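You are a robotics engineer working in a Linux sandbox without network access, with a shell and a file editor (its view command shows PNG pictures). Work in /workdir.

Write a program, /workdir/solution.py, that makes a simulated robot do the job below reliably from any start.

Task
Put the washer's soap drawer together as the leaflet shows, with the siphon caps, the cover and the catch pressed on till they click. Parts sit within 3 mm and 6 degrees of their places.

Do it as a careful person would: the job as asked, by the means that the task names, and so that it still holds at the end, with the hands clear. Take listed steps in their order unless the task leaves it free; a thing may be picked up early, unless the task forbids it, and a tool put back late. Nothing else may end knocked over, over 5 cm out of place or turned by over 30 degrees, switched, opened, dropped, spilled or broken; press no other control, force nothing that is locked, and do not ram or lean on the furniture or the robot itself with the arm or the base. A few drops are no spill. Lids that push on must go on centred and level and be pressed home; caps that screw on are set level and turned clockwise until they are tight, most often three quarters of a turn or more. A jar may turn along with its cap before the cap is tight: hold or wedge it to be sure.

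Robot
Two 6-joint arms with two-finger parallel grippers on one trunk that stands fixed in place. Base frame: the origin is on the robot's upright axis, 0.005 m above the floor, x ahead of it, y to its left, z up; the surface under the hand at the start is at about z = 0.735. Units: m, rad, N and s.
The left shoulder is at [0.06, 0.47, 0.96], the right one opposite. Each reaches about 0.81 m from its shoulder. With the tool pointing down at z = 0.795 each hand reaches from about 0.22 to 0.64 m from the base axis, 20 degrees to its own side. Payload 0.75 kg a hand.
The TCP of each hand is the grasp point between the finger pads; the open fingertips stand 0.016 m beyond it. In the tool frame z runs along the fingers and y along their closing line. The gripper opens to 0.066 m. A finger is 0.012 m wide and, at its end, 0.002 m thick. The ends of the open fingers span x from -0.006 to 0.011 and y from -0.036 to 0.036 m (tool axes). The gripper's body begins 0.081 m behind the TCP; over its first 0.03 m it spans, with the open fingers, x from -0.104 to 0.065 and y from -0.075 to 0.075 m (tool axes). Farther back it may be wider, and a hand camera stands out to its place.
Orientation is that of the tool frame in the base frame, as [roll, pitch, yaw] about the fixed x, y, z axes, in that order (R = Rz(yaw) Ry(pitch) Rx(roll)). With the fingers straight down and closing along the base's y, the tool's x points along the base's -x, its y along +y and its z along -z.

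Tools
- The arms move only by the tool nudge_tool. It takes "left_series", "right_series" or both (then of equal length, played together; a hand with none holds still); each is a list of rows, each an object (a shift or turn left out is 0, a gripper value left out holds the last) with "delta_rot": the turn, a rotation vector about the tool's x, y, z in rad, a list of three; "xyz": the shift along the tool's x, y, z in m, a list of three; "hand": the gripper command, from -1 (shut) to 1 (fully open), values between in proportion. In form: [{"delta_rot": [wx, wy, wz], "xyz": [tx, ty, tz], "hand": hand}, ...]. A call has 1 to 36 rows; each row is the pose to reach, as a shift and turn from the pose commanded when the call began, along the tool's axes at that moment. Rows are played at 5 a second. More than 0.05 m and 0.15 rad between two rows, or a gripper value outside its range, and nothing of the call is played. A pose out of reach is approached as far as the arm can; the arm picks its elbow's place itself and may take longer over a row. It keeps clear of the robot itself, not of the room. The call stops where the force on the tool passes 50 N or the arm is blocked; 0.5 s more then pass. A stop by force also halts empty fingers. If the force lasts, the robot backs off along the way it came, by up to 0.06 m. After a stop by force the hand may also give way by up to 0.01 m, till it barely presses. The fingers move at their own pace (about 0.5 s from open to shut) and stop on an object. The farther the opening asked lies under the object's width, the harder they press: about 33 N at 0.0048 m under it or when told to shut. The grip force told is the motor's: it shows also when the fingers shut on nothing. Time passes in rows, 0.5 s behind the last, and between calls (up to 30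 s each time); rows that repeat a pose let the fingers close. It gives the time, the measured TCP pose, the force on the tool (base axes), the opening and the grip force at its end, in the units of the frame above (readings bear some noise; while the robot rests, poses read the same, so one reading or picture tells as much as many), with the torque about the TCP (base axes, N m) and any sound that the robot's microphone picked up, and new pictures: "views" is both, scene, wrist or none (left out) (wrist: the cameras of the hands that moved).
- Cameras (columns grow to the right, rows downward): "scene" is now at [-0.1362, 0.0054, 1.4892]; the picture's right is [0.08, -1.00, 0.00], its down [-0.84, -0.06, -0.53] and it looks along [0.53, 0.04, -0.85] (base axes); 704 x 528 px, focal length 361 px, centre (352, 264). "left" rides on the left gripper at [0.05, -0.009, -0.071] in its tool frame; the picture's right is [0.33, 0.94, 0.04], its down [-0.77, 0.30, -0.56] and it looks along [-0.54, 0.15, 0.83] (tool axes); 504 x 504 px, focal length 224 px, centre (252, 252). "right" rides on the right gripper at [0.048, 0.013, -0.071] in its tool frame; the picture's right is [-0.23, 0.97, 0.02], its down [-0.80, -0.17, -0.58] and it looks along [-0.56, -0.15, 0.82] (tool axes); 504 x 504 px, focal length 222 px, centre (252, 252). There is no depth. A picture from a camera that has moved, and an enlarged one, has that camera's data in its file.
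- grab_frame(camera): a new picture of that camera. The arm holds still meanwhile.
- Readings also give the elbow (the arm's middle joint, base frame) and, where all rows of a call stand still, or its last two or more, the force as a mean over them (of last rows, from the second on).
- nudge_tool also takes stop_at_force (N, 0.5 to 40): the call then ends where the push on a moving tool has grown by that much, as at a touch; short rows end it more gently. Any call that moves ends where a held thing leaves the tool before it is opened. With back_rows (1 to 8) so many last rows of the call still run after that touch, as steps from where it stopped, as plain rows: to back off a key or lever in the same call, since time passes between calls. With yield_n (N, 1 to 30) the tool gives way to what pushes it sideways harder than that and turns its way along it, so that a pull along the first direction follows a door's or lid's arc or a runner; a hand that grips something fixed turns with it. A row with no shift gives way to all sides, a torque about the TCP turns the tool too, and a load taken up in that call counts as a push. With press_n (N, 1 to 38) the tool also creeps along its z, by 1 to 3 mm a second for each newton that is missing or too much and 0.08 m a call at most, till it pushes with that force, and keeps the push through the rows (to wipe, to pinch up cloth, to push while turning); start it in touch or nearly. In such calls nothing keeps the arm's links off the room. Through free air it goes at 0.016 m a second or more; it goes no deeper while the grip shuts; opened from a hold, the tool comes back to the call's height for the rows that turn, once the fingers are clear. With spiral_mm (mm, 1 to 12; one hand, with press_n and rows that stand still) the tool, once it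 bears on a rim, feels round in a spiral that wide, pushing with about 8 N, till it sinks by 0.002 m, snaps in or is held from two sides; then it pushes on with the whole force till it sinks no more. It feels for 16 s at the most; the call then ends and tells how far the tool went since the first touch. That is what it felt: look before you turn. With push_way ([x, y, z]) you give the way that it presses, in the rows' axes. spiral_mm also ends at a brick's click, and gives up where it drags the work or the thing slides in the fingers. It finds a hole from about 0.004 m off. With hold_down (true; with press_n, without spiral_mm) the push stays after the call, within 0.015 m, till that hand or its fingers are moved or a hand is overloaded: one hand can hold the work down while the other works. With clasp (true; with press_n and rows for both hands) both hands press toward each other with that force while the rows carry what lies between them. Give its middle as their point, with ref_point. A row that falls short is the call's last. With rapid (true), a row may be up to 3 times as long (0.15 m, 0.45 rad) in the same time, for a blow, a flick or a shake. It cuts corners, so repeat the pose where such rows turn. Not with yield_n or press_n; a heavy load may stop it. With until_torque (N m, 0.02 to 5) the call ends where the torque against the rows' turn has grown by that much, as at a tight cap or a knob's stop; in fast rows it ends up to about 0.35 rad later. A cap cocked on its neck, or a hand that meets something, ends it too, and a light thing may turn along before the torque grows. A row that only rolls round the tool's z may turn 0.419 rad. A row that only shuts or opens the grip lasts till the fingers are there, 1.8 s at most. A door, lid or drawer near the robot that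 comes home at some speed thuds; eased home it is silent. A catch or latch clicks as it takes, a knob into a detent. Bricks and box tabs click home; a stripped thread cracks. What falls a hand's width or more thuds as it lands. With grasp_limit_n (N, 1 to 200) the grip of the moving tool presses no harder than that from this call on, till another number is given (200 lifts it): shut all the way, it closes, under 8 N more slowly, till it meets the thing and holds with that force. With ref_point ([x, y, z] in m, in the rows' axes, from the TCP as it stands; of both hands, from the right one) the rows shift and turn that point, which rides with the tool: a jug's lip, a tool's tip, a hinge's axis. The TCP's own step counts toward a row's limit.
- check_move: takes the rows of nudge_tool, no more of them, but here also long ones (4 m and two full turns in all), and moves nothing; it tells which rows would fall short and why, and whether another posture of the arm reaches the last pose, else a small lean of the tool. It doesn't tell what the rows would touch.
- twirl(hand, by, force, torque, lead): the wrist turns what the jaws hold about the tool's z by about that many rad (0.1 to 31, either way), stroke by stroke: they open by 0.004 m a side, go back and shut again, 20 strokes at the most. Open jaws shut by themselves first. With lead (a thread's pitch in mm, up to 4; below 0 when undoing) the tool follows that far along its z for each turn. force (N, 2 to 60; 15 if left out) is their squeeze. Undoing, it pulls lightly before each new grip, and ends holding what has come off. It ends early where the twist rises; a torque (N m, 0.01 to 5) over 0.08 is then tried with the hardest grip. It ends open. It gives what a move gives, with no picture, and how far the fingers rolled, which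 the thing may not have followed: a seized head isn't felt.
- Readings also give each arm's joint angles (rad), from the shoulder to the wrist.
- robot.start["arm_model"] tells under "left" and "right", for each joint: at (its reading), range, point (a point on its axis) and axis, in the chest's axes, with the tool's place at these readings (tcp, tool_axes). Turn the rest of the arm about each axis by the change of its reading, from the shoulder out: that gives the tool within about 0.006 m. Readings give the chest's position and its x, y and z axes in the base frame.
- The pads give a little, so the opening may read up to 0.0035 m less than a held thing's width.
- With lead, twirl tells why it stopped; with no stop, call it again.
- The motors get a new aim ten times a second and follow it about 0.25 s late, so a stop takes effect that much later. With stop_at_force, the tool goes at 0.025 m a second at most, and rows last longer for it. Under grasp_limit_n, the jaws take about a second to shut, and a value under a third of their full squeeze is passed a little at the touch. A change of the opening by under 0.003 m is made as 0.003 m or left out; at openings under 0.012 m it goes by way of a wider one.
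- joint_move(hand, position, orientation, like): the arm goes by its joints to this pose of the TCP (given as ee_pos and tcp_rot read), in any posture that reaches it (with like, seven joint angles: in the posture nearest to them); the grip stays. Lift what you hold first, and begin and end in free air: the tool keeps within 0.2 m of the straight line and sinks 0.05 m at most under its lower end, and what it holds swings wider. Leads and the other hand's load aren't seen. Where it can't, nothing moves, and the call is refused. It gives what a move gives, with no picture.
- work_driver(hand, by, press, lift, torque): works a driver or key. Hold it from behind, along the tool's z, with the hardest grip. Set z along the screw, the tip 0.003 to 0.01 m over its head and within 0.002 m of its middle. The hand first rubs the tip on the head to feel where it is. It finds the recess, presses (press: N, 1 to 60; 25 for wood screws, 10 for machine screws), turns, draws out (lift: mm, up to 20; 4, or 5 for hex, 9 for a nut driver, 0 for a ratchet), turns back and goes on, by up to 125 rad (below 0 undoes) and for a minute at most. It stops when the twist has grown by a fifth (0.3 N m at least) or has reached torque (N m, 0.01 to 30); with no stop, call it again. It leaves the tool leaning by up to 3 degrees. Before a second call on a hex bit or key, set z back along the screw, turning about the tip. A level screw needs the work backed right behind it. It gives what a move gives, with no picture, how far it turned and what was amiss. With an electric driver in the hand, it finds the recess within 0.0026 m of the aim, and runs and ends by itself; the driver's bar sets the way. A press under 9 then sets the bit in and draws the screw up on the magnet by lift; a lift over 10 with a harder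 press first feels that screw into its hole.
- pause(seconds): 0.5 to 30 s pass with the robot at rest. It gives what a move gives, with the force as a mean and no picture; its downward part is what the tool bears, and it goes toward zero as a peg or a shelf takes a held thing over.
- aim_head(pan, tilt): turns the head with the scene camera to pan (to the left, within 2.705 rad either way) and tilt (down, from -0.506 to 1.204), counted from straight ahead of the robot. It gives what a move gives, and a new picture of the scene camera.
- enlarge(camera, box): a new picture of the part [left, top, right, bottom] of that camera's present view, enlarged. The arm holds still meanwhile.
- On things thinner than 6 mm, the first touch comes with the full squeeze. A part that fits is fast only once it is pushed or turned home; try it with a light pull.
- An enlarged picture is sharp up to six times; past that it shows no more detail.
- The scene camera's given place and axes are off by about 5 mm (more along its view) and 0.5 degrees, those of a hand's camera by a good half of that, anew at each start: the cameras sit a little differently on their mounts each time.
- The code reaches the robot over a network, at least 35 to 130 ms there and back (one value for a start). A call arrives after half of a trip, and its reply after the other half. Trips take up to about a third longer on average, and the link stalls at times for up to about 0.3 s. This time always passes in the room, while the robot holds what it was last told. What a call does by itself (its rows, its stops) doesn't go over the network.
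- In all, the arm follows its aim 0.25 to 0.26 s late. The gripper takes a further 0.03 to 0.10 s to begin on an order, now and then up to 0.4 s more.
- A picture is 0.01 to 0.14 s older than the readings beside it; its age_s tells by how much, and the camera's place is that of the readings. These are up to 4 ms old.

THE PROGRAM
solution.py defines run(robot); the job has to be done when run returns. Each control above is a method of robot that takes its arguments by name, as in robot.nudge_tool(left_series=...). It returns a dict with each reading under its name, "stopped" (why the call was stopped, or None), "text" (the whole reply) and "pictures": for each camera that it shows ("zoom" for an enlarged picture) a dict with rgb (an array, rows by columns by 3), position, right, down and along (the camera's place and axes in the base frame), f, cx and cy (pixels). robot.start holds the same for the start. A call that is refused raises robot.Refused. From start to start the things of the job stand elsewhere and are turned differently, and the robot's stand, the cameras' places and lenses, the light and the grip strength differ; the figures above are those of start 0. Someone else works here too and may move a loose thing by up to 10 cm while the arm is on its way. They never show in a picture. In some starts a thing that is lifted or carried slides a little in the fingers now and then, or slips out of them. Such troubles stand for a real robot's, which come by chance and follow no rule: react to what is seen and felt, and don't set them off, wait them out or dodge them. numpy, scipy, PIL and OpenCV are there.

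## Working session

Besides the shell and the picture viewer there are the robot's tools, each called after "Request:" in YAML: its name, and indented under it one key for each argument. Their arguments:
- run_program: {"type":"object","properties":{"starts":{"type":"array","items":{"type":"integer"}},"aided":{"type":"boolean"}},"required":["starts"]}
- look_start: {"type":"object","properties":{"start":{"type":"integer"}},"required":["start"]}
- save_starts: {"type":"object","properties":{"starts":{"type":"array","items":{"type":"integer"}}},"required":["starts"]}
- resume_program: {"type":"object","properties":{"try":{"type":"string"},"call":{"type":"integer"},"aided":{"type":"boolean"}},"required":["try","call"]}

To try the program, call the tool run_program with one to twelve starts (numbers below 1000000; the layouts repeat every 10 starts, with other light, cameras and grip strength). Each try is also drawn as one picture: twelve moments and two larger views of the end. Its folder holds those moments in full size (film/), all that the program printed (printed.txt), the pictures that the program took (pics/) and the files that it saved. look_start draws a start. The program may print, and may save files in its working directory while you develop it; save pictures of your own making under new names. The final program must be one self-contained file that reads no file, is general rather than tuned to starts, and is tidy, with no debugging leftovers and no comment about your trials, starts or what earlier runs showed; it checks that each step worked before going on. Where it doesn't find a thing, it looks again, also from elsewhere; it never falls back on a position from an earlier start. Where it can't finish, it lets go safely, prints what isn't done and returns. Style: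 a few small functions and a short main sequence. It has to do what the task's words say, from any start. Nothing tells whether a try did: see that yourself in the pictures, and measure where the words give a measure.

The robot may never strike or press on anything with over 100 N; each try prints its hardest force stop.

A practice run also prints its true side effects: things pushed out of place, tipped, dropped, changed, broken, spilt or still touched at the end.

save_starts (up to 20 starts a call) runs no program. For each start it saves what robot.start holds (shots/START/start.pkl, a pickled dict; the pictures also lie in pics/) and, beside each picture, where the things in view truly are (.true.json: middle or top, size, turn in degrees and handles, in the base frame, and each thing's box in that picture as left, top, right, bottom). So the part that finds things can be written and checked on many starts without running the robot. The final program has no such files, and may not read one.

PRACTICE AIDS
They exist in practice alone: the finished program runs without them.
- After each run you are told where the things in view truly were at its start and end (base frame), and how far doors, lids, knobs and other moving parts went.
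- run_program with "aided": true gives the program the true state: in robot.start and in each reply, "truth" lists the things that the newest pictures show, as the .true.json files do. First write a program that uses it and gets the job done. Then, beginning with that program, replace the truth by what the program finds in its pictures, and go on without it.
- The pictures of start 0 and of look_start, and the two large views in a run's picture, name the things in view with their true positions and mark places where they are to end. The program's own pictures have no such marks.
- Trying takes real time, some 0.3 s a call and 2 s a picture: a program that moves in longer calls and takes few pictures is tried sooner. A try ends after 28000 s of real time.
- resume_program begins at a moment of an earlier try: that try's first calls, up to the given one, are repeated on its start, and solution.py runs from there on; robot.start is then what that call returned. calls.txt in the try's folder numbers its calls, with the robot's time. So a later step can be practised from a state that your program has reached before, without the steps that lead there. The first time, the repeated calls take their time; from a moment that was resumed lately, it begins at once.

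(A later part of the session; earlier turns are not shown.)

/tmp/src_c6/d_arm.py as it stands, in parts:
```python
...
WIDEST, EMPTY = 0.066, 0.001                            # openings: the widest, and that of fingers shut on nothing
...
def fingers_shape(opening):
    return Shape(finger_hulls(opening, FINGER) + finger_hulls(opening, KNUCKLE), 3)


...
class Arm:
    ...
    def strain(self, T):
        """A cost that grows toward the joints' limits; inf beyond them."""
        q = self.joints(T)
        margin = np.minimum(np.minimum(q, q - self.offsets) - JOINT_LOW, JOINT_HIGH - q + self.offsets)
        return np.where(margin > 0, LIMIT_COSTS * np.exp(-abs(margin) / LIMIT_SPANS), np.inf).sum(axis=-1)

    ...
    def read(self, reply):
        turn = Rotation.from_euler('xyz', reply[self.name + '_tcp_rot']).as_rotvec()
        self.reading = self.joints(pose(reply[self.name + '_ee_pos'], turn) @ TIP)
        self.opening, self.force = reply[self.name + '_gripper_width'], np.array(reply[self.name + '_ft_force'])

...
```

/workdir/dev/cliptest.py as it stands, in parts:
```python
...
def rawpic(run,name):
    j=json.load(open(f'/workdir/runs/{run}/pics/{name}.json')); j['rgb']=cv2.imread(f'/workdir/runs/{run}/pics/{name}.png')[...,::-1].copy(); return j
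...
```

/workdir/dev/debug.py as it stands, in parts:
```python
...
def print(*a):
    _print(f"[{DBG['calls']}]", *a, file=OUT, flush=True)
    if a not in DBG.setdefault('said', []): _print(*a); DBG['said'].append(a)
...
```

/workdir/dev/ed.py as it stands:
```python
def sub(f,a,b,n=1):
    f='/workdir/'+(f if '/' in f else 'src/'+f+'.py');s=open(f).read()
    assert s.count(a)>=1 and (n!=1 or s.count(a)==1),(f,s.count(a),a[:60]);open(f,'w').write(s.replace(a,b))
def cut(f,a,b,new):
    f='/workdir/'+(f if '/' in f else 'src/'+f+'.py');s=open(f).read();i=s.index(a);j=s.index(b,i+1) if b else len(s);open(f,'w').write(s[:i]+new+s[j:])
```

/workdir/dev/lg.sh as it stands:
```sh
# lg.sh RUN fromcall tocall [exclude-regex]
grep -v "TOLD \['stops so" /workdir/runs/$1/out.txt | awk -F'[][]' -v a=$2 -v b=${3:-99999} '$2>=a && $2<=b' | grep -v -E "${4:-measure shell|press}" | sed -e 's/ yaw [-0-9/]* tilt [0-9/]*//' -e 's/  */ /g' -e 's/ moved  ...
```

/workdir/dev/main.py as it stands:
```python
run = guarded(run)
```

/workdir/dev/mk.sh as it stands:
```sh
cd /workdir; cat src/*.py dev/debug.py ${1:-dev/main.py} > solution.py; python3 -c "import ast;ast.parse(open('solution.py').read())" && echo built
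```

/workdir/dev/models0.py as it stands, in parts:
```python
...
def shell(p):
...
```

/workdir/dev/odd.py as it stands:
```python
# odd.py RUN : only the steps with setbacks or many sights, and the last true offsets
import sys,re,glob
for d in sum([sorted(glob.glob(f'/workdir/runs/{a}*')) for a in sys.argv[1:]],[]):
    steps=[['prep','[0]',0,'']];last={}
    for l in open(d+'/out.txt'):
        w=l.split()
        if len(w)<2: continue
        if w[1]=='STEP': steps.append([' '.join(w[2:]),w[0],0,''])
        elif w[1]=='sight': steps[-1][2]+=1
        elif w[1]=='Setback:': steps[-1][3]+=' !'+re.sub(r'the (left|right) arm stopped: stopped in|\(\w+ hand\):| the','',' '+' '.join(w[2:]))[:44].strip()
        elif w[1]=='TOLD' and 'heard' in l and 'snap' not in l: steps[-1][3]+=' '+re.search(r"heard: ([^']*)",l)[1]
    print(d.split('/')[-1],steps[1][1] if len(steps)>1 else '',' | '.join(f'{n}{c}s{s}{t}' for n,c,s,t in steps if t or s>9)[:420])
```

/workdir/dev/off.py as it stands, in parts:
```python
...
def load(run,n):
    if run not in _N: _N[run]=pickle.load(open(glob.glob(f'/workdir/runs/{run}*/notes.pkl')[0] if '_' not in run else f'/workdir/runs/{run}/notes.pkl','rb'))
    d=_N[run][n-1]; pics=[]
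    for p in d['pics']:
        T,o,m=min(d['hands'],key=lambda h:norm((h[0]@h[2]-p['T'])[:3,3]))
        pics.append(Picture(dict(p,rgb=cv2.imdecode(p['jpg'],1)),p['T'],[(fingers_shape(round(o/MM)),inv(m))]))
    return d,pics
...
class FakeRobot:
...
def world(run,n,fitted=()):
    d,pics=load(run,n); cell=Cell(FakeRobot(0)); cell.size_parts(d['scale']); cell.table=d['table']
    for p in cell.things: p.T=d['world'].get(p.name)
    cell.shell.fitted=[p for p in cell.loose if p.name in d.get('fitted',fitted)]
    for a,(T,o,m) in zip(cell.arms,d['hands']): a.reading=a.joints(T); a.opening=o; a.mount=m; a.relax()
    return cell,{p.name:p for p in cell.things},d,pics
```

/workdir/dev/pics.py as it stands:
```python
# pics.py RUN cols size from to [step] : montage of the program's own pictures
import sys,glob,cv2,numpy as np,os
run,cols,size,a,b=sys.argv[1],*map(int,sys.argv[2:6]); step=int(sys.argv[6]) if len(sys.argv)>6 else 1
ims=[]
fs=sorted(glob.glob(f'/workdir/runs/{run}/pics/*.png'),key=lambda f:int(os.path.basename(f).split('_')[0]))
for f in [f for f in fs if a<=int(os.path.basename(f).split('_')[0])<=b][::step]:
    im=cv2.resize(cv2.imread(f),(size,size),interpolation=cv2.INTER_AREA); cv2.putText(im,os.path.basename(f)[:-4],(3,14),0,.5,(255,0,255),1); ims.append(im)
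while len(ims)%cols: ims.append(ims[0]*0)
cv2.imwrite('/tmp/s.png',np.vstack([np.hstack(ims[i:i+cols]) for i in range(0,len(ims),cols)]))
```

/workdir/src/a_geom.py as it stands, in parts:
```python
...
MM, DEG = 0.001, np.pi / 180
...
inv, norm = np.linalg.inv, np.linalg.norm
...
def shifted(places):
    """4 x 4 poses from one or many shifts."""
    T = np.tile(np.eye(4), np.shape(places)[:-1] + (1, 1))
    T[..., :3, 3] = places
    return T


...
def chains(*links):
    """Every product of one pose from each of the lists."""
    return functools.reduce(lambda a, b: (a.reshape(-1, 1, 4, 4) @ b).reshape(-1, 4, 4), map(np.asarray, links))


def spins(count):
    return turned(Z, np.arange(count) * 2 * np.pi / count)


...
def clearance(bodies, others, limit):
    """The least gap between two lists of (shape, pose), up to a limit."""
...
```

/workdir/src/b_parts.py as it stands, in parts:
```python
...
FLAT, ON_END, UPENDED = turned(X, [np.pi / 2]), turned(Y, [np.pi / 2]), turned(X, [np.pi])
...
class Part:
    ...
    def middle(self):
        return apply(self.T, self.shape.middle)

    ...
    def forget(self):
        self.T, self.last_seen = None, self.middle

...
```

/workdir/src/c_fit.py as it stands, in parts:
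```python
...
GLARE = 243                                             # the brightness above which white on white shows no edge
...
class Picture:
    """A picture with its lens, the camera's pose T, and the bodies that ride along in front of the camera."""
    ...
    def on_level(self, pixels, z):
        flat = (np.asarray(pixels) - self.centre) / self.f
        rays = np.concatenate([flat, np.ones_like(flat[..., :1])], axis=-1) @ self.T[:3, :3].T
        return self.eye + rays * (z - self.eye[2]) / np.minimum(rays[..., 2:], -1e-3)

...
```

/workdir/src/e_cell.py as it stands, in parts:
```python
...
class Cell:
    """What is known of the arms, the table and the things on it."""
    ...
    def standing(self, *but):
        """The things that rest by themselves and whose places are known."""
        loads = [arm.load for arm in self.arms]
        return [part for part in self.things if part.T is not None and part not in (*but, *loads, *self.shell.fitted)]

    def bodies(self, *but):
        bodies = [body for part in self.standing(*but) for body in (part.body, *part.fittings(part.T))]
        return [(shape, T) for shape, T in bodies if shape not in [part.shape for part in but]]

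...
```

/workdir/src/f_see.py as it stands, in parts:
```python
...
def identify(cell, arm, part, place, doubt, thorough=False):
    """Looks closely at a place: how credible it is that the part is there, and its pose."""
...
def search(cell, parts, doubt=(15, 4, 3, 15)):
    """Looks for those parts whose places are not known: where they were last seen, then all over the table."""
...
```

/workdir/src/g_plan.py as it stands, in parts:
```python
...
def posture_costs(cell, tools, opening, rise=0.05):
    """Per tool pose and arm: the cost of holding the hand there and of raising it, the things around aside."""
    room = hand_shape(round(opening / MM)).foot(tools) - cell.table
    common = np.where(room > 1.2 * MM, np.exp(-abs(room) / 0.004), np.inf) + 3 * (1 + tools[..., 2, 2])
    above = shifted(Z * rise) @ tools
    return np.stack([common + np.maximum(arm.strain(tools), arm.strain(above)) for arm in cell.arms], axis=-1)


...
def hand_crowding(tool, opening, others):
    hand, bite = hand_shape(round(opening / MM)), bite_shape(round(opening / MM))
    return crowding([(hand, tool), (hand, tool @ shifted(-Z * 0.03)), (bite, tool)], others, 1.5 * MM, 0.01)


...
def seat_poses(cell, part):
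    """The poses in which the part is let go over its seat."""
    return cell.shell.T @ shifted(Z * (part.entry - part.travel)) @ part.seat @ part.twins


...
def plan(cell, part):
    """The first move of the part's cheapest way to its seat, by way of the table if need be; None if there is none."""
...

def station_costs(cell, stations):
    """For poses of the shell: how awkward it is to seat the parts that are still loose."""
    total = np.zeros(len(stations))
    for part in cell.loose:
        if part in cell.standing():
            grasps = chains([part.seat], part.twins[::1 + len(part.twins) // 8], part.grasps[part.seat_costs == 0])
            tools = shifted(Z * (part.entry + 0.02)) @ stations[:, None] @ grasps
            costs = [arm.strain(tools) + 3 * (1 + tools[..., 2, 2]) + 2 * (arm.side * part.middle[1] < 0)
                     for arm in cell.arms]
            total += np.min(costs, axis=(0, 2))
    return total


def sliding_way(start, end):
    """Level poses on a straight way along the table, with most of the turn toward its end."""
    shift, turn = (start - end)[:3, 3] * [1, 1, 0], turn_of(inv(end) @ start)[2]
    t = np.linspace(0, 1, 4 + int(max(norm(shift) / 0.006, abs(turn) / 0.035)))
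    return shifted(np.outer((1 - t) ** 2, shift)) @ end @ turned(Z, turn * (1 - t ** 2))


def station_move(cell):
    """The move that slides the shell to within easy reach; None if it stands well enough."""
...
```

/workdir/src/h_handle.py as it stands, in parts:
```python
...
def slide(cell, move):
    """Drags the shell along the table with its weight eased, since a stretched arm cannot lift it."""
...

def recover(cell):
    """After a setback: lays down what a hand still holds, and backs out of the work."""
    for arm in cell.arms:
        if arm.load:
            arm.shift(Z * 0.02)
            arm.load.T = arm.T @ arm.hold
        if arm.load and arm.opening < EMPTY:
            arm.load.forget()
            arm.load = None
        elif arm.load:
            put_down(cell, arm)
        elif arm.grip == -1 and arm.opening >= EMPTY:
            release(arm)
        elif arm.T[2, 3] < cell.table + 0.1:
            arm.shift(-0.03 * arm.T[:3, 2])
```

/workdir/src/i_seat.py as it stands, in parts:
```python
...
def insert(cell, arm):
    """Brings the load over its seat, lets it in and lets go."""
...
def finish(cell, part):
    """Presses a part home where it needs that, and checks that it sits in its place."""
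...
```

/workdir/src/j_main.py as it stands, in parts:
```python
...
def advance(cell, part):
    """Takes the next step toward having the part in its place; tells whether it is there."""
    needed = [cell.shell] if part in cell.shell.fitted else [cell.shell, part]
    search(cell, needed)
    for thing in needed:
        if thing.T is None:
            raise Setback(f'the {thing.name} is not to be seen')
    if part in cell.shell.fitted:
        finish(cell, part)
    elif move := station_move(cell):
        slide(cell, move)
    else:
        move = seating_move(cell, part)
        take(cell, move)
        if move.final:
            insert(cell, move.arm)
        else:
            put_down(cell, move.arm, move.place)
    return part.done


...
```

View /tmp/s.png

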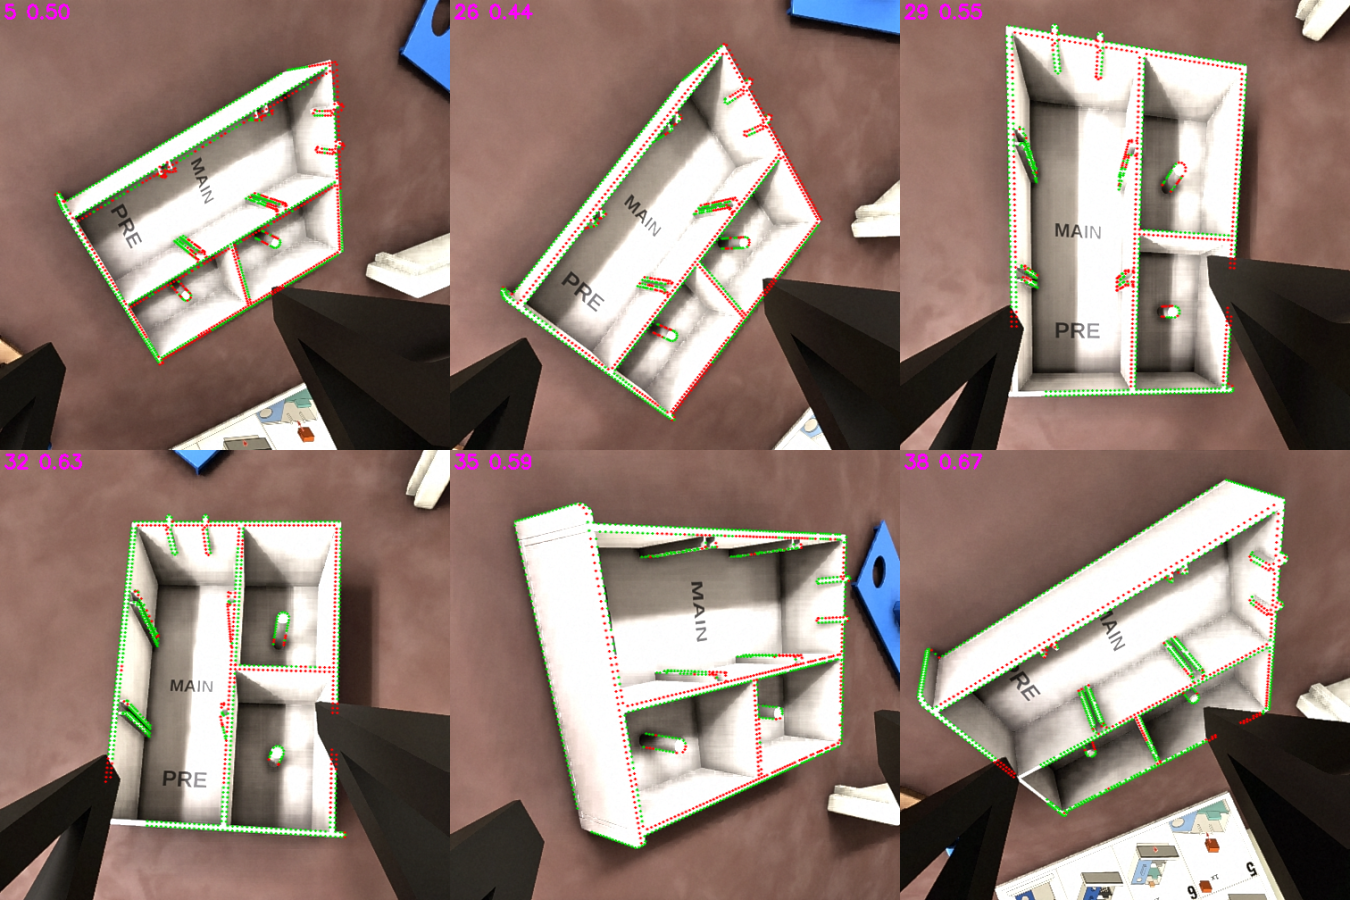

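```bash
cd /workdir && python3 - <<'E'
import sys; sys.path.insert(0,'/workdir/dev')
from ed import sub, cut
sub('c_fit', """        self.places = self.strength = np.zeros((0, 1))
        if not len(seen):
""", """        self.places = self.strength = self.glare = np.zeros((0, 1))
        if not len(seen):
""")
sub('c_fit', """        strength = np.where(peak, b / (abs(b) + 8), 0)
""", """        strength = np.where(peak, b / (abs(b) + 8), 0)
        self.glare = ~outline & (colour[:, len(steps) // 2].min(axis=1) > GLARE)
        strength[self.glare & (span < 6)] = 0
""")
sub('c_fit', """        self.T, self.support, self.score = T, matched.sum(), matched.sum() / (len(off) + 15)
""", """        expected = len(off) - 0.8 * sum(match.glare.sum() for match in self.matches)
        self.T, self.support, self.score = T, matched.sum(), matched.sum() / (expected + 15)
""")
sub('c_fit', """def camera_pose(raw):""", """GLARE = 243                                             # the brightness above which white on white shows no edge


def camera_pose(raw):""")
E
cat >> dev/cliptest.py <<'E'
  cell=Cell(FakeRobot(0)); cell.table=0.733
  class A:
    def close_up(s,*a): return s.pic
  for n in (5,6,7,12,13,14):
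    r=rawpic('041_start1206',f'{n:03d}_zoom'); a=A(); a.pic=Picture(r,camera_pose(r),[(fingers_shape(66),inv(d['hands'][0][2]))])
    b,T=identify(cell,a,cell.shell,a.pic.on_level(a.pic.size/2,0.765),(20,20,5,15)); print(n,round(b,2),None if T is None else T[:3,3])
E
python3 dev/cliptest.py | cut -c1-60
```

```text
0.9684803248546988
5 0.75 1000 [np.float64(0.24), np.float64(0.2), np.float64(0
26 0.76 982 [np.float64(0.32), np.float64(0.26), np.float64(
29 0.74 834 [np.float64(0.33), np.float64(0.3), np.float64(0
32 0.76 829 [np.float64(0.27), np.float64(0.24), np.float64(
35 0.8 923 [np.float64(0.31), np.float64(0.27), np.float64(0
38 0.8 940 [np.float64(0.18), np.float64(0.14), np.float64(0
41 0.83 950 [np.float64(0.14), np.float64(0.11), np.float64(
44 0.79 1007 [np.float64(0.16), np.float64(0.13), np.float64
50 0.87 953 [np.float64(0.0), np.float64(0.0), np.float64(0.
52 0.88 822 [np.float64(0.02), np.float64(0.0), np.float64(0
55 0.88 834 [np.float64(0.0), np.float64(0.0), np.float64(0.
58 0.87 922 [np.float64(0.0), np.float64(0.0), np.float64(0.
5 0.75 [ 0.49 -0.02  0.72]
6 0.31 [ 0.87 -0.05  0.73]
7 0.21 [ 0.81 -0.18  0.74]
12 0.16 [ 0.54 -0.04  0.72]
13 0.68 [0.5  0.   0.72]
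14 0.2 [ 1.06 -0.35  0.71]
```

View /tmp/s.png

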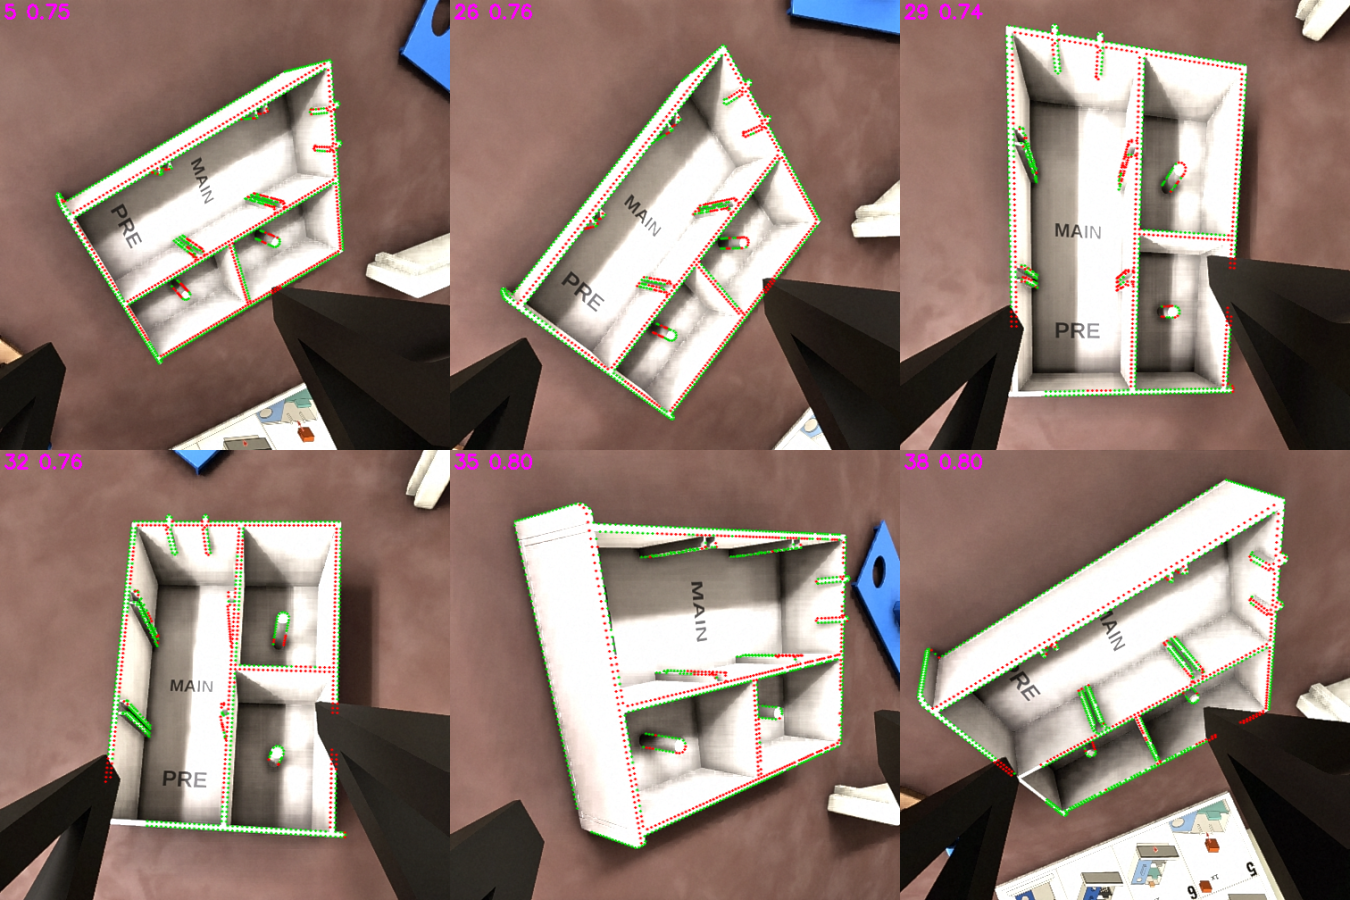

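```bash
cd /workdir && python3 - <<'E'
import sys; sys.path.insert(0,'/workdir/dev')
from ed import sub, cut
sub('c_fit', "self.glare = ~outline & (colour[:, len(steps) // 2].min(axis=1) > GLARE)", "self.glare = (part.colour == 'white') & ~outline & (colour[:, len(steps) // 2].min(axis=1) > GLARE)")
E
grep -n -i -E "stop|left" runs/041_start1201/calls.txt | head; ls runs/041_start1201/pics | grep png | tr '\n' ' ' | sed 's/.png//g; s/_zoom//g' | cut -c1-1500
```

```text
000_left 000_right 000_scene 004_right 005 008 009 012 016 019 022 024 027 032 033 036 038 041 044 047 049 055_right 059_left 063_right 064 065 066 068 069 070 071 072 073 074 075 076 077 078 079 080 081 082 083 084 088_right 089 090 091 092 093 094 095 1000_right 1001 1002 1003 1007_left 1008 1009 100 1010 1012_left 1013 1014 1015 1017_left 1018 1021_right 1022 1023 1024 1026_right 1027 1028 1029 102 1032_left 1033 1034 1035 1037_left 1038 1039 1040 1043_right 1044 1045 1046 1048_right 1049 1050 1051 1053_right 1054 1055 1056 1058_right 1059 1060 1061 1065_left 1066 1067 1068 1070_left 1071 1072 1073 1075_left 1076 1077 1078 1081_left 1082 1083 1084 1087_left 1088 1090_right 1091 1093_left 1094 1097_left 1098 1099 1100 1102_left 1103 1106_right 1107 1108 1109 1111_right 1112 1113 1114 1118_left 1119 1120 1121 1123_left 1124 1125 1126 1128_left 1129 1131_right 1132 1135_right 1136 1137 1138 1140_right 1141 1142 1143 1146_left 1147 1148 1149 1151_left 1152 1153 1154 1157_right 1158 1159 115 1160 1162_right 1163 1164 1165 1168_right 1169 1170 1171 1174_right 1175 1176 1177 1180_left 1181 1182 1183 1185_left 1186 1187 1188 1190_left 1191 1192 1193 1195_left 1196 1197 1198 1200_left 1201 1202 1203 1206_right 1207 1208 1209 120 1211_right 1212 1213 1214 1217_left 1218 1219 1220 1222_left 1223 1224 1225 1228_right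 1229 122 1230 1231 1233_right 1234 1235 1236 1239_left 1240 1241 1242 1245_left 1246 1247 1248 1251_right 1252 1253 1254 1256_right 1257 1258 1259 1262_right 1263 1264 12
```

View /workdir/runs/041_start1207/film.png

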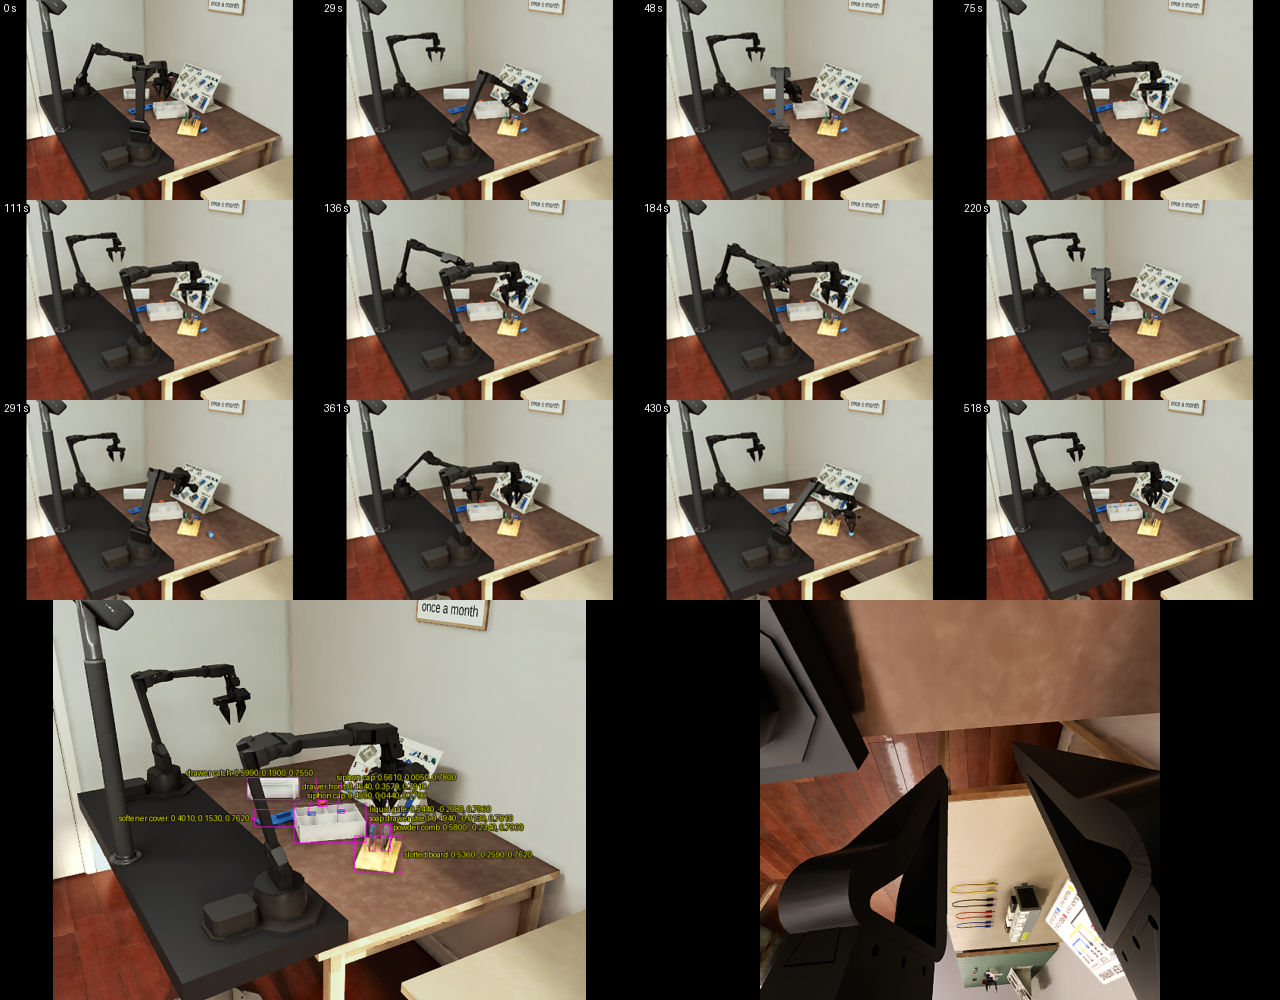

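```bash
cd /workdir && grep -n -m3 -A2 "STEP" runs/040_start77/out.txt | cut -c1-140 | head -5; cat > /tmp/st.py <<'E'
exec(open('/workdir/dev/off.py').read())
import re
n=int(re.search(r'STEP.*?#(\d+)',open('/workdir/runs/040_start77/out.txt').read(),re.S)[1])
cell,P,d,pics=world('040_start77',n)
def note(*a): print(a[0],*a[4:])
cell.shell.T=shifted([-0.055,-0.002,0])@cell.shell.T
for p in cell.standing(cell.shell): print(p.name, round(clearance([cell.shell.body],[p.body],0.1)/MM,1))
print(station_move(cell) is not None)
for dy in (0.002,0.004,0.008):
    P['cover'].T=shifted([0,-dy,0])@P['cover'].T; print(round(clearance([cell.shell.body],[P['cover'].body],0.1)/MM,1), station_move(cell) is not None)
E
python3 /tmp/st.py; python3 dev/pics.py 041_start1207 8 170 85 175 2
```

```text
38:[99] STEP rear cap
39-[99] station  inf [ 0.35 -0.03] 99.3 left 6
40-[103] #37 measure shell 0.82/746 err[-1  5 -2] yaw 69/69 tilt 0/0 moved [ 0.26 -0.79  0.95] [-0.31 -0.18 -0.07]
--
46:[117] STEP rear cap
leaflet 90.2
board 10.8
front 100.0
cover 12.3
comb 60.6
gate 33.6
rear cap 100.0
front cap 51.4
catch 95.0
station 12.288252334710046 [ 0.35 -0.05] 99.33398849319286 left 1
True
station 12.288252334710046 [ 0.35 -0.05] 99.33398849319286 left 1
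10.6 True
station 12.288252334710046 [ 0.35 -0.05] 99.33398849319286 left 1
7.4 True
station 12.288252334710046 [ 0.35 -0.08] 39.333988493192855 left 0
1.3 True
```

View /tmp/s.png

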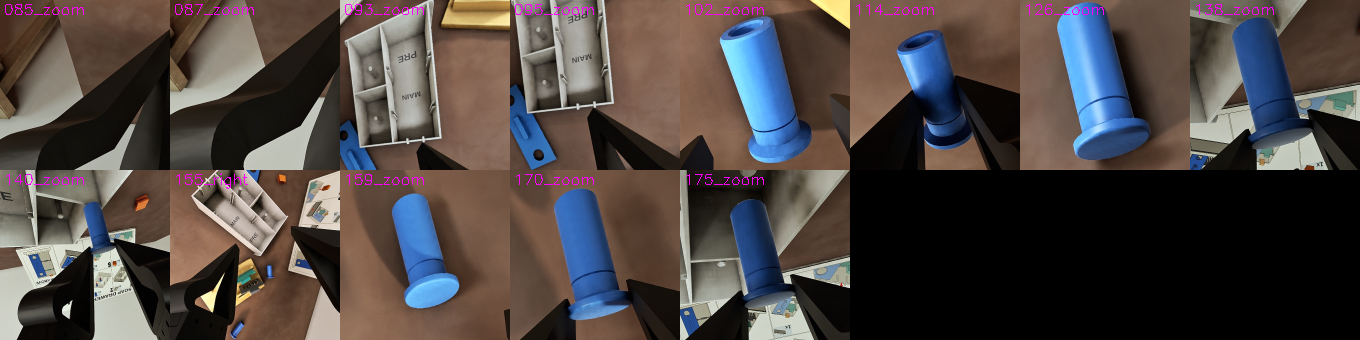

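```bash
cd /workdir && python3 - <<'E'
import sys; sys.path.insert(0,'/workdir/dev')
from ed import sub, cut
cut('g_plan', "def station_costs", "def sliding_way", '''def station_costs(cell, stations):
    """For poses of the shell: how awkward it is to seat the parts that are still loose, and to press on them."""
    total = np.zeros(len(stations))
    for part in cell.loose:
        if part in cell.standing():
            grasps = chains([part.seat], part.twins[::1 + len(part.twins) // 8], part.grasps[part.seat_costs == 0])
            tools = shifted(Z * (part.entry + 0.02)) @ stations[:, None] @ grasps
            costs = [arm.strain(tools) + 3 * (1 + tools[..., 2, 2]) + 2 * (arm.side * part.middle[1] < 0)
                     for arm in cell.arms]
            total += np.min(costs, axis=(0, 2))
        if part.clicks and not part.done:
            tools = stations[:, None] @ chains([part.seat @ shifted(part.top + Z * 0.04)], spins(4), UPENDED)
            total += 30 * np.isinf([arm.strain(tools) for arm in cell.arms]).all(axis=(0, 2))
    return total


''')
sub('j_main', """    if part in cell.shell.fitted:
        finish(cell, part)
    elif move := station_move(cell):
        slide(cell, move)
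""", """    if move := station_move(cell):
        slide(cell, move)
    elif part in cell.shell.fitted:
        finish(cell, part)
""")
sub('h_handle', """        if arm.load and arm.opening < EMPTY:
            arm.load.forget()
            arm.load = None
""", """        if arm.load and arm.opening < EMPTY:
            write_off(cell, arm)
""")
sub('h_handle', "def recover(cell):", '''def write_off(cell, arm):
    """Forgets a load that has slipped out of the hand. If it was right over its seat, it is looked for there first."""
    part, shell, arm.load = arm.load, cell.shell, None
    if shell.T is not None and part not in shell.fitted and norm((part.T - shell.T @ part.seat)[:2, 3]) < 0.008:
        shell.fitted.append(part)
    part.forget()


def recover(cell):''')
E
python3 /tmp/st.py | tail -3; sh dev/mk.sh
```

```text
7.4 True
station 72.28825233471004 [ 0.35 -0.08] 39.333988493192855 left 0
1.3 True
built
```

Request:
run_program:
  starts: [1201,1203,1206,1207]
  aided: true

```text
start 1201: the program ran to its end; ended at 1717 s after 873 calls; force stops 0; side effects: none; picture: runs/042_start1201/film.png
truly, at the start (base frame, m): soap drawer shell middle [0.475, -0.082, 0.766], turned 92.0 degrees; liquid gate middle [0.443, -0.232, 0.782], turned 91.0 degrees; powder comb middle [0.47, -0.258, 0.782], turned 85.0 degrees; drawer front middle [0.577, 0.315, 0.777], turned 89.0 degrees; siphon cap middle [0.487, -0.431, 0.745], turned -125.0 degrees; siphon cap middle [0.663, -0.326, 0.745], turned 46.0 degrees; softener cover middle [0.474, 0.117, 0.747], turned -111.0 degrees; drawer catch middle [0.578, -0.259, 0.741], turned -49.0 degrees; slotted board middle [0.46, -0.296, 0.747], turned -90.0 degrees
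truly, at the end (base frame, m): soap drawer shell middle [0.325, -0.073, 0.766], turned 93.0 degrees; liquid gate middle [0.275, -0.111, 0.776], turned 93.0 degrees; powder comb middle [0.361, -0.106, 0.776], turned -87.0 degrees; drawer front middle [0.577, 0.315, 0.777], turned 89.0 degrees; siphon cap middle [0.271, -0.035, 0.764], turned 133.0 degrees; softener cover middle [0.325, -0.032, 0.803], turned -87.0 degrees; drawer catch middle [0.238, -0.1, 0.745], turned 107.0 degrees; slotted board middle [0.46, -0.296, 0.747], turned -90.0 degrees
Setback: the shell does not lie as planned.
Setback: the catch is not on its seat.
Setback: the catch lies where no hand gets at it.
Not done: catch, front.

start 1203: the program ran to its end; ended at 1010 s after 544 calls; force stops 0; side effects: none; picture: runs/042_start1203/film.png
truly, at the start (base frame, m): soap drawer shell middle [0.419, 0.102, 0.766], turned -81.0 degrees; liquid gate middle [0.459, -0.048, 0.782], turned 109.0 degrees; powder comb middle [0.418, -0.072, 0.782], turned 96.0 degrees; drawer front middle [0.597, 0.518, 0.776], turned 18.0 degrees; siphon cap middle [0.723, -0.206, 0.745], turned -52.0 degrees; siphon cap middle [0.406, -0.289, 0.745], turned -113.0 degrees; softener cover middle [0.661, 0.262, 0.747], turned 73.0 degrees; drawer catch middle [0.533, -0.277, 0.74], turned 113.0 degrees; slotted board middle [0.454, -0.111, 0.747], turned -84.0 degrees
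truly, at the end (base frame, m): soap drawer shell middle [0.419, 0.097, 0.766], turned -81.0 degrees; liquid gate middle [0.466, 0.141, 0.775], turned 99.0 degrees; powder comb middle [0.38, 0.128, 0.775], turned 98.0 degrees; drawer front middle [0.296, 0.079, 0.776], turned -82.0 degrees; siphon cap middle [0.369, 0.048, 0.764], turned 172.0 degrees; siphon cap middle [0.478, 0.064, 0.764], turned 15.0 degrees; softener cover middle [0.424, 0.056, 0.803], turned 99.0 degrees; drawer catch middle [0.526, 0.15, 0.797], turned -81.0 degrees
The soap drawer is assembled.

start 1206: the program ran to its end; ended at 1335 s after 785 calls; force stops 0; side effects: none; picture: runs/042_start1206/film.png
truly, at the start (base frame, m): soap drawer shell middle [0.486, -0.012, 0.762], turned -1.0 degrees; liquid gate middle [0.456, -0.308, 0.777], turned 98.0 degrees; powder comb middle [0.494, -0.285, 0.777], turned 87.0 degrees; drawer front middle [0.665, 0.259, 0.772], turned 77.0 degrees; siphon cap middle [0.383, -0.332, 0.743], turned -135.0 degrees; siphon cap middle [0.59, -0.288, 0.743], turned -135.0 degrees; softener cover middle [0.49, 0.295, 0.745], turned 138.0 degrees; drawer catch middle [0.502, -0.447, 0.738], turned -171.0 degrees; slotted board middle [0.5, -0.325, 0.745], turned -83.0 degrees
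truly, at the end (base frame, m): soap drawer shell middle [0.349, -0.051, 0.762], turned 53.0 degrees; liquid gate middle [0.29, -0.047, 0.771], turned 53.0 degrees; powder comb middle [0.353, -0.096, 0.771], turned -127.0 degrees; drawer front middle [0.528, 0.341, 0.772], turned 90.0 degrees; softener cover middle [0.373, -0.021, 0.796], turned -127.0 degrees; drawer catch middle [0.247, -0.015, 0.79], turned -127.0 degrees; slotted board middle [0.5, -0.326, 0.745], turned -83.0 degrees
Setback: the shell is not where it was.
Setback: the front does not lie as planned.
Not done: front.

start 1207: the program ran to its end; ended at 1015 s after 576 calls; force stops 0; side effects: none; picture: runs/042_start1207/film.png
truly, at the start (base frame, m): soap drawer shell middle [0.549, -0.011, 0.781], turned 69.0 degrees; liquid gate middle [0.544, -0.208, 0.796], turned 44.0 degrees; powder comb middle [0.58, -0.234, 0.796], turned 33.0 degrees; drawer front middle [0.464, 0.357, 0.791], turned 150.0 degrees; siphon cap middle [0.583, -0.346, 0.76], turned -77.0 degrees; siphon cap middle [0.654, -0.176, 0.76], turned 31.0 degrees; softener cover middle [0.401, 0.153, 0.762], turned 93.0 degrees; drawer catch middle [0.599, 0.19, 0.755], turned 114.0 degrees; slotted board middle [0.536, -0.259, 0.762], turned -136.0 degrees
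truly, at the end (base frame, m): soap drawer shell middle [0.35, -0.022, 0.781], turned 98.0 degrees; liquid gate middle [0.303, -0.063, 0.79], turned 98.0 degrees; powder comb middle [0.388, -0.053, 0.79], turned 98.0 degrees; drawer front middle [0.471, -0.006, 0.791], turned 97.0 degrees; siphon cap middle [0.293, 0.012, 0.779], turned 87.0 degrees; siphon cap middle [0.4, 0.026, 0.779], turned -128.0 degrees; softener cover middle [0.347, 0.019, 0.817], turned 98.0 degrees; drawer catch middle [0.244, -0.072, 0.811], turned 98.0 degrees; slotted board middle [0.536, -0.259, 0.762], turned -136.0 degrees
Setback: the catch is not where it was.
The soap drawer is assembled.
```

```bash
cd /workdir && python3 dev/odd.py 042; grep -n "STEP catch" runs/042_start1201/out.txt | head -4;  grep -n "STEP front$" runs/042_start1206/out.txt | head -4
```

```text
042_start1201 [76] rear cap[76]s0 !shell does not lie as planned. | rear cap[80]s0 !shell does not lie as planned. | catch[430]s38 | catch[568]s4 !catch is not on its seat. | catch[583]s0 !catch lies where no hand gets at it. | catch[625]s0 !catch lies where no hand gets at it. | catch[737]s0 !catch lies where no hand gets at it. | catch[757]s0 !catch lies where no hand gets at it. | catch[771]s0 !catch lies where no hand gets at it. |
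042_start1203 [164] 
042_start1206 [91] rear cap[91]s0 !shell is not where it was. | front[499]s0 !front does not lie as planned.
042_start1207 [82] catch[403]s0 !catch is not where it was.
258:[386] STEP catch
268:[407] STEP catch
278:[430] STEP catch
435:[568] STEP catch
314:[499] STEP front
320:[503] STEP front
332:[524] STEP front
344:[545] STEP front
```

```bash
cd /workdir && W=150 sh dev/lg.sh 042_start1206 499 610 "measure|press|steer|at grasp|closed"; W=120 sh dev/lg.sh 042_start1201 430 583 "measure shell|press|steer" | awk 'NR<32 || NR>72'
```

```text
[499] sight catch right [0.1 -0. -0.6 -0. -0.5 0.2] [-0.6 -0.2 -4.6] TRUE [0.5 -1.9 -1.]
[499] STEP front
[499] station 2.25
[499] fetch front left 5 16.9 0.327 [0.37 -8.71 67.52] 17.4
[503] Setback: the front does not lie as planned.
[503] STEP front
[503] station 2.25
[503] fetch front left 6 18 1.07 [-0.08 -8.71 68.82] 17.4
[521] down [1.57 -1.18 0.85]
[524] STEP front
[524] station 2.25
[524] fetch front left 8 0 0.115 [-0.39 -8.71 67.83] 17.4
[542] down [3.65 -0.12 3.2]
[545] STEP front
[545] station 2.25
[545] fetch front left 7 0 0.0543 [-0.05 -8.71 67.75] 17.4
[564] down [3.01 -0.97 1.55]
[567] STEP front
[567] station 2.25
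[567] fetch front left 9 0 0.0767 [-0.48 -8.71 67.75] 17.4
[585] down [1.3 -0.24 1.17]
[588] STEP front
[588] station 2.25
[588] fetch front left 5 0 0.0553 [0.45 -8.71 67.82] 17.4
[606] down [1.42 -0.22 0.92]
[609] STEP front
[609] station 2.25
[609] fetch front left 4 2.41e-06 0.0436 [0.54 -8.71 67.81] 17.4
[430] STEP catch
[430] station 1.82
[430] plan catch right 4.59 42 [(24, 0, 1.3, 0, [0.6, -0.28]), (24, 0, 3.3, 0, [0.22, -0.11])]
[434] #131 measure catch 0.46/148 err[0 0 5]
[436] #132 measure catch 0.47/154 err[0 0 4]
[441] at grasp catch [-0.76 0.27 -0.24]
[442] closed catch 12.5 22.7
[444] #133 measure catch 0.40/120 err[0 0 2]
[447] #134 measure catch 0.40/119 err[-1 -1 1]
[449] #136 measure catch 0.49/121 err[-1 -1 1]
[449] sight catch right [-2. -1.5 48.2 1.5 0.4 0.2] [0.2 1.1 2.4] TRUE [-1.2 -4.6 44.5]
[452] #138 measure catch 0.45/119 err[0 0 -2]
[452] sight catch right [1.1 -2.7 31.4 -2.2 0.7 -0.5] [0.1 1.6 2.9] TRUE [0.8 -3.7 30.5]
[455] #140 measure catch 0.41/118 err[0 -1 1]
[455] sight catch right [-0.6 0.3 29.3 -0.6 -0.9 0.4] [0.2 0.1 2.] TRUE [-0.1 -1.6 25.5]
[459] #142 measure catch 0.43/119 err[0 -1 1]
[459] sight catch right [0.5 -0.1 17.9 -0.4 -1.2 0.4] [-1. -1.9 10.1] TRUE [0.9 -1.7 14.5]
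[462] #144 measure catch 0.43/118 err[0 -1 1]
[462] sight catch right [0.5 -0.1 18. -0.5 -1.6 0.6] [0.5 -0.1 2.1] TRUE [0.9 -1.7 14.5]
[465] #146 measure catch 0.42/118 err[0 -1 1]
[465] sight catch right [0.4 0.1 18.2 -0.6 -1.7 0.4] [1.2 0.8 0.7] TRUE [0.9 -1.7 14.5]
[468] #148 measure catch 0.41/118 err[0 -1 1]
[468] sight catch right [0.3 0.5 18.4 -0.7 -1.9 0.6] [3. 5.2 1.9] TRUE [0.9 -1.7 14.5]
[471] #150 measure catch 0.43/117 err[-1 -2 1]
[471] sight catch right [0.2 3.5 18.6 -0.9 -2.2 0.6] [0.3 -0.4 1.2] TRUE [1. 1.3 14.5]
[474] #152 measure catch 0.43/112 err[-1 -2 2]
[474] sight catch right [0.2 2.6 18.4 -0.8 -3.7 0.8] [-1.8 -0.4 10.7] TRUE [0.9 0.3 13.5]
[477] #154 measure catch 0.40/113 err[0 -1 2]
[477] sight catch right [0. 1. 18.2 -0.6 -3.7 1.1] [-1.7 -2.5 5.9] TRUE [-0.1 -0.6 13.5]
[480] #156 measure catch 0.42/117 err[0 -2 2]
[480] sight catch right [0.4 -0.4 17.8 -0.1 -3.4 1.1] [-0.8 -0.5 11.1] TRUE [0.8 -2.7 13.5]
[544] sight catch right [1.3 -2.2 13.1 -6.6 -4.1 -0.7] [0.3 1.6 8.3] TRUE [-0.2 -3.6 13.5]
[546] #200 measure catch 0.45/98 err[-1 0 -4]
[546] sight catch right [1.6 -2.4 12.4 -6.5 -4.3 -1.2] [0.3 1.6 8.3] TRUE [-0.2 -3.6 13.5]
[551] #202 measure catch 0.47/47 err[-2 -1 -3]
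[551] sight catch left [-3.1 2.2 46. -2.5 3.7 -0.1] [-0.1 -0.7 -4.9] TRUE [-1.2 -1.9 45.5]
[554] #204 measure catch 0.54/129 err[-6 -7 -11]
[554] sight catch left [-3.2 5.6 28. 6.8 -0.2 -0.9] [0.5 1.2 2.9] TRUE [3.6 -5.1 35.5]
[557] #206 measure catch 0.56/134 err[-6 -7 -11]
[557] sight catch left [-0.2 1.4 28.5 0.1 -0.5 0.6] [1.4 2.9 -1.5] TRUE [6.5 -7.3 36.5]
[563] #208 measure catch 0.57/104 err[-6 -7 -12]
[563] sight catch left [0.4 -0.4 6.8 0.8 -0.4 0.8] [0.8 -1.4 12.6] TRUE [7.4 -9.3 15.5]
[565] #210 measure catch 0.54/105 err[-6 -7 -12]
[565] sight catch left [0.1 -0.2 6.4 0.8 -0.1 1.] [0.8 -1.4 12.6] TRUE [7.4 -9.3 15.5]
[568] STEP catch
[568] station 1.53
[573] #212 measure catch 0.17/123 err[-20 -15 48]
[573] sight catch right
[575] #214 measure catch 0.17/122 err[-20 -15 48]
[575] sight catch right
[579] #216 measure catch 0.22/153 err[-26 -14 53]
[579] sight catch right
[583] #218 measure catch 0.19/126 err[-20 -15 41]
[583] sight catch left
[583] Setback: the catch is not on its seat.
[583] STEP catch
```

```bash
cd /workdir && grep -E "(identify|measure) catch|STEP catch|plan catch|fetch catch" runs/042_start1201/out.txt | head -22 | sed 's/moved.*//' | cut -c1-150; cat > /tmp/st2.py <<'E'
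exec(open('/workdir/dev/off.py').read())
import re
n=int(re.search(r'\[545\] STEP.*?#(\d+)',open('/workdir/runs/042_start1206/out.txt').read(),re.S)[1])
cell,P,d,pics=world('042_start1206',n)
for p in cell.standing(): print(p.name,p.middle)
f=P['front']; tools=seat_poses(cell,f)[0]@f.grasps
print(posture_costs(cell,tools,0.027,f.travel+0.04).T); print(posture_costs(cell,tools,0.027,f.travel+0.02).T); print([hand_crowding(t,0.027,cell.bodies(f)) for t in tools]); print(posture_costs(cell,f.T@f.grasps,0.027).T)
def note(*a): print(a[0],*a[4:])
print(plan(cell,f) is not None)
E
python3 /tmp/st2.py; grep calibrated runs/042_start1206/out.txt
```

```text
[66] #26 identify catch 0.65/154 err[-2  0 -3] yaw 131/-49 tilt 91/90 0.646 
[386] STEP catch
[386] plan catch right 18.8 189 [(60, 0, 1.5, 0, [0.56, -0.27]), (60, 0, 1.4, 0, [0.59, -0.27]), (67, 0, 2.3, 45, [0.59, -0.27]), (67, 0, 1.3, 45, [0.
[389] #123 measure catch 0.54/176 err[0 2 0] yaw 131/-49 tilt 95/90 
[391] #124 measure catch 0.56/172 err[0 2 0] yaw 131/-49 tilt 93/90 
[399] #125 measure catch 0.46/174 err[0 1 1] yaw 129/-49 tilt 91/90 
[401] #126 measure catch 0.50/173 err[0 0 1] yaw 1/-177 tilt 91/91 
[407] STEP catch
[407] plan catch right 12 133 [(67, 0, 2.3, 45, [0.59, -0.27]), (67, 0, 1.3, 45, [0.59, -0.28]), (24, 0, 1.1, 0, [0.59, -0.28]), (24, 0, 3.3, 0, [0.22
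[411] #127 measure catch 0.49/155 err[ 1 -2  3] yaw 0/-178 tilt 89/90 
[413] #128 measure catch 0.46/148 err[ 1 -3  3] yaw 0/-178 tilt 89/90 
[421] #129 measure catch 0.59/117 err[ 1 -3  2] yaw 3/-179 tilt 89/90 
[424] #130 measure catch 0.59/112 err[ 2 -3  7] yaw 149/-30 tilt 4/173 
[430] STEP catch
[430] plan catch right 4.59 42 [(24, 0, 1.3, 0, [0.6, -0.28]), (24, 0, 3.3, 0, [0.22, -0.11])]
[434] #131 measure catch 0.46/148 err[0 0 5] yaw 151/-30 tilt 4/180 
[436] #132 measure catch 0.47/154 err[0 0 4] yaw 151/-30 tilt 4/180 
[444] #133 measure catch 0.40/120 err[0 0 2] yaw 152/-29 tilt 4/180 
[447] #134 measure catch 0.40/119 err[-1 -1  1] yaw 93/-89 tilt 2/176 
[449] #136 measure catch 0.49/121 err[-1 -1  1] yaw 92/-89 tilt 2/176 
[452] #138 measure catch 0.45/119 err[ 0  0 -2] yaw 92/-89 tilt 2/176 
[455] #140 measure catch 0.41/118 err[ 0 -1  1] yaw 93/-89 tilt 1/177 
leaflet [ 0.86 -0.16  0.88]
shell [ 0.35 -0.05  0.76]
board [ 0.5  -0.32  0.75]
front [0.53 0.34 0.77]
[[ inf  inf 1.7  1.96 0.3  1.28 0.48 1.88 3.33 4.12  inf  inf  inf  inf]
 [ inf  inf  inf  inf  inf  inf  inf  inf  inf  inf  inf  inf  inf  inf]]
[[ inf  inf 1.7  1.96 0.3  1.25 0.43 1.84 2.62 3.68  inf  inf  inf  inf]
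 [ inf  inf  inf  inf  inf  inf  inf  inf  inf  inf  inf  inf  inf  inf]]
[np.float64(0.6025809017126029), np.float64(0.6025708758631193), np.float64(0.3660384021912256), np.float64(0.3660427049681228), np.float64(0.1344189743718385), np.float64(0.13442874701818436), np.float64(0.0060547433614402315), np.float64(0.0060547433614402315), np.float64(0.270463664298484), np.float64(0.3115079542957007), np.float64(0.6062230845163509), np.float64(0.576179434658399), np.float64(0.6410641898756196), np.float64(0.6025809017126422)]
[[ inf  inf  inf  inf  inf  inf  inf  inf  inf  inf  inf  inf  inf  inf]
 [1.84 1.9  0.88 0.9  0.39 0.4  0.2  0.21 0.27 0.28 0.57 0.57 1.07 1.07]]
False
[35] calibrated  [-0.01  0.07 -0.29  0.42 -0.46 -1.65 -0.02 -0.11  0.02  0.07 -0.67 -1.94] [ 0.97  0.49 -0.01  0.73 -0.02] [0.7  0.78 0.98 0.94 0.78 2.01 0.95 0.91 0.72 1.05 0.44 0.9  1.3  0.87]
```

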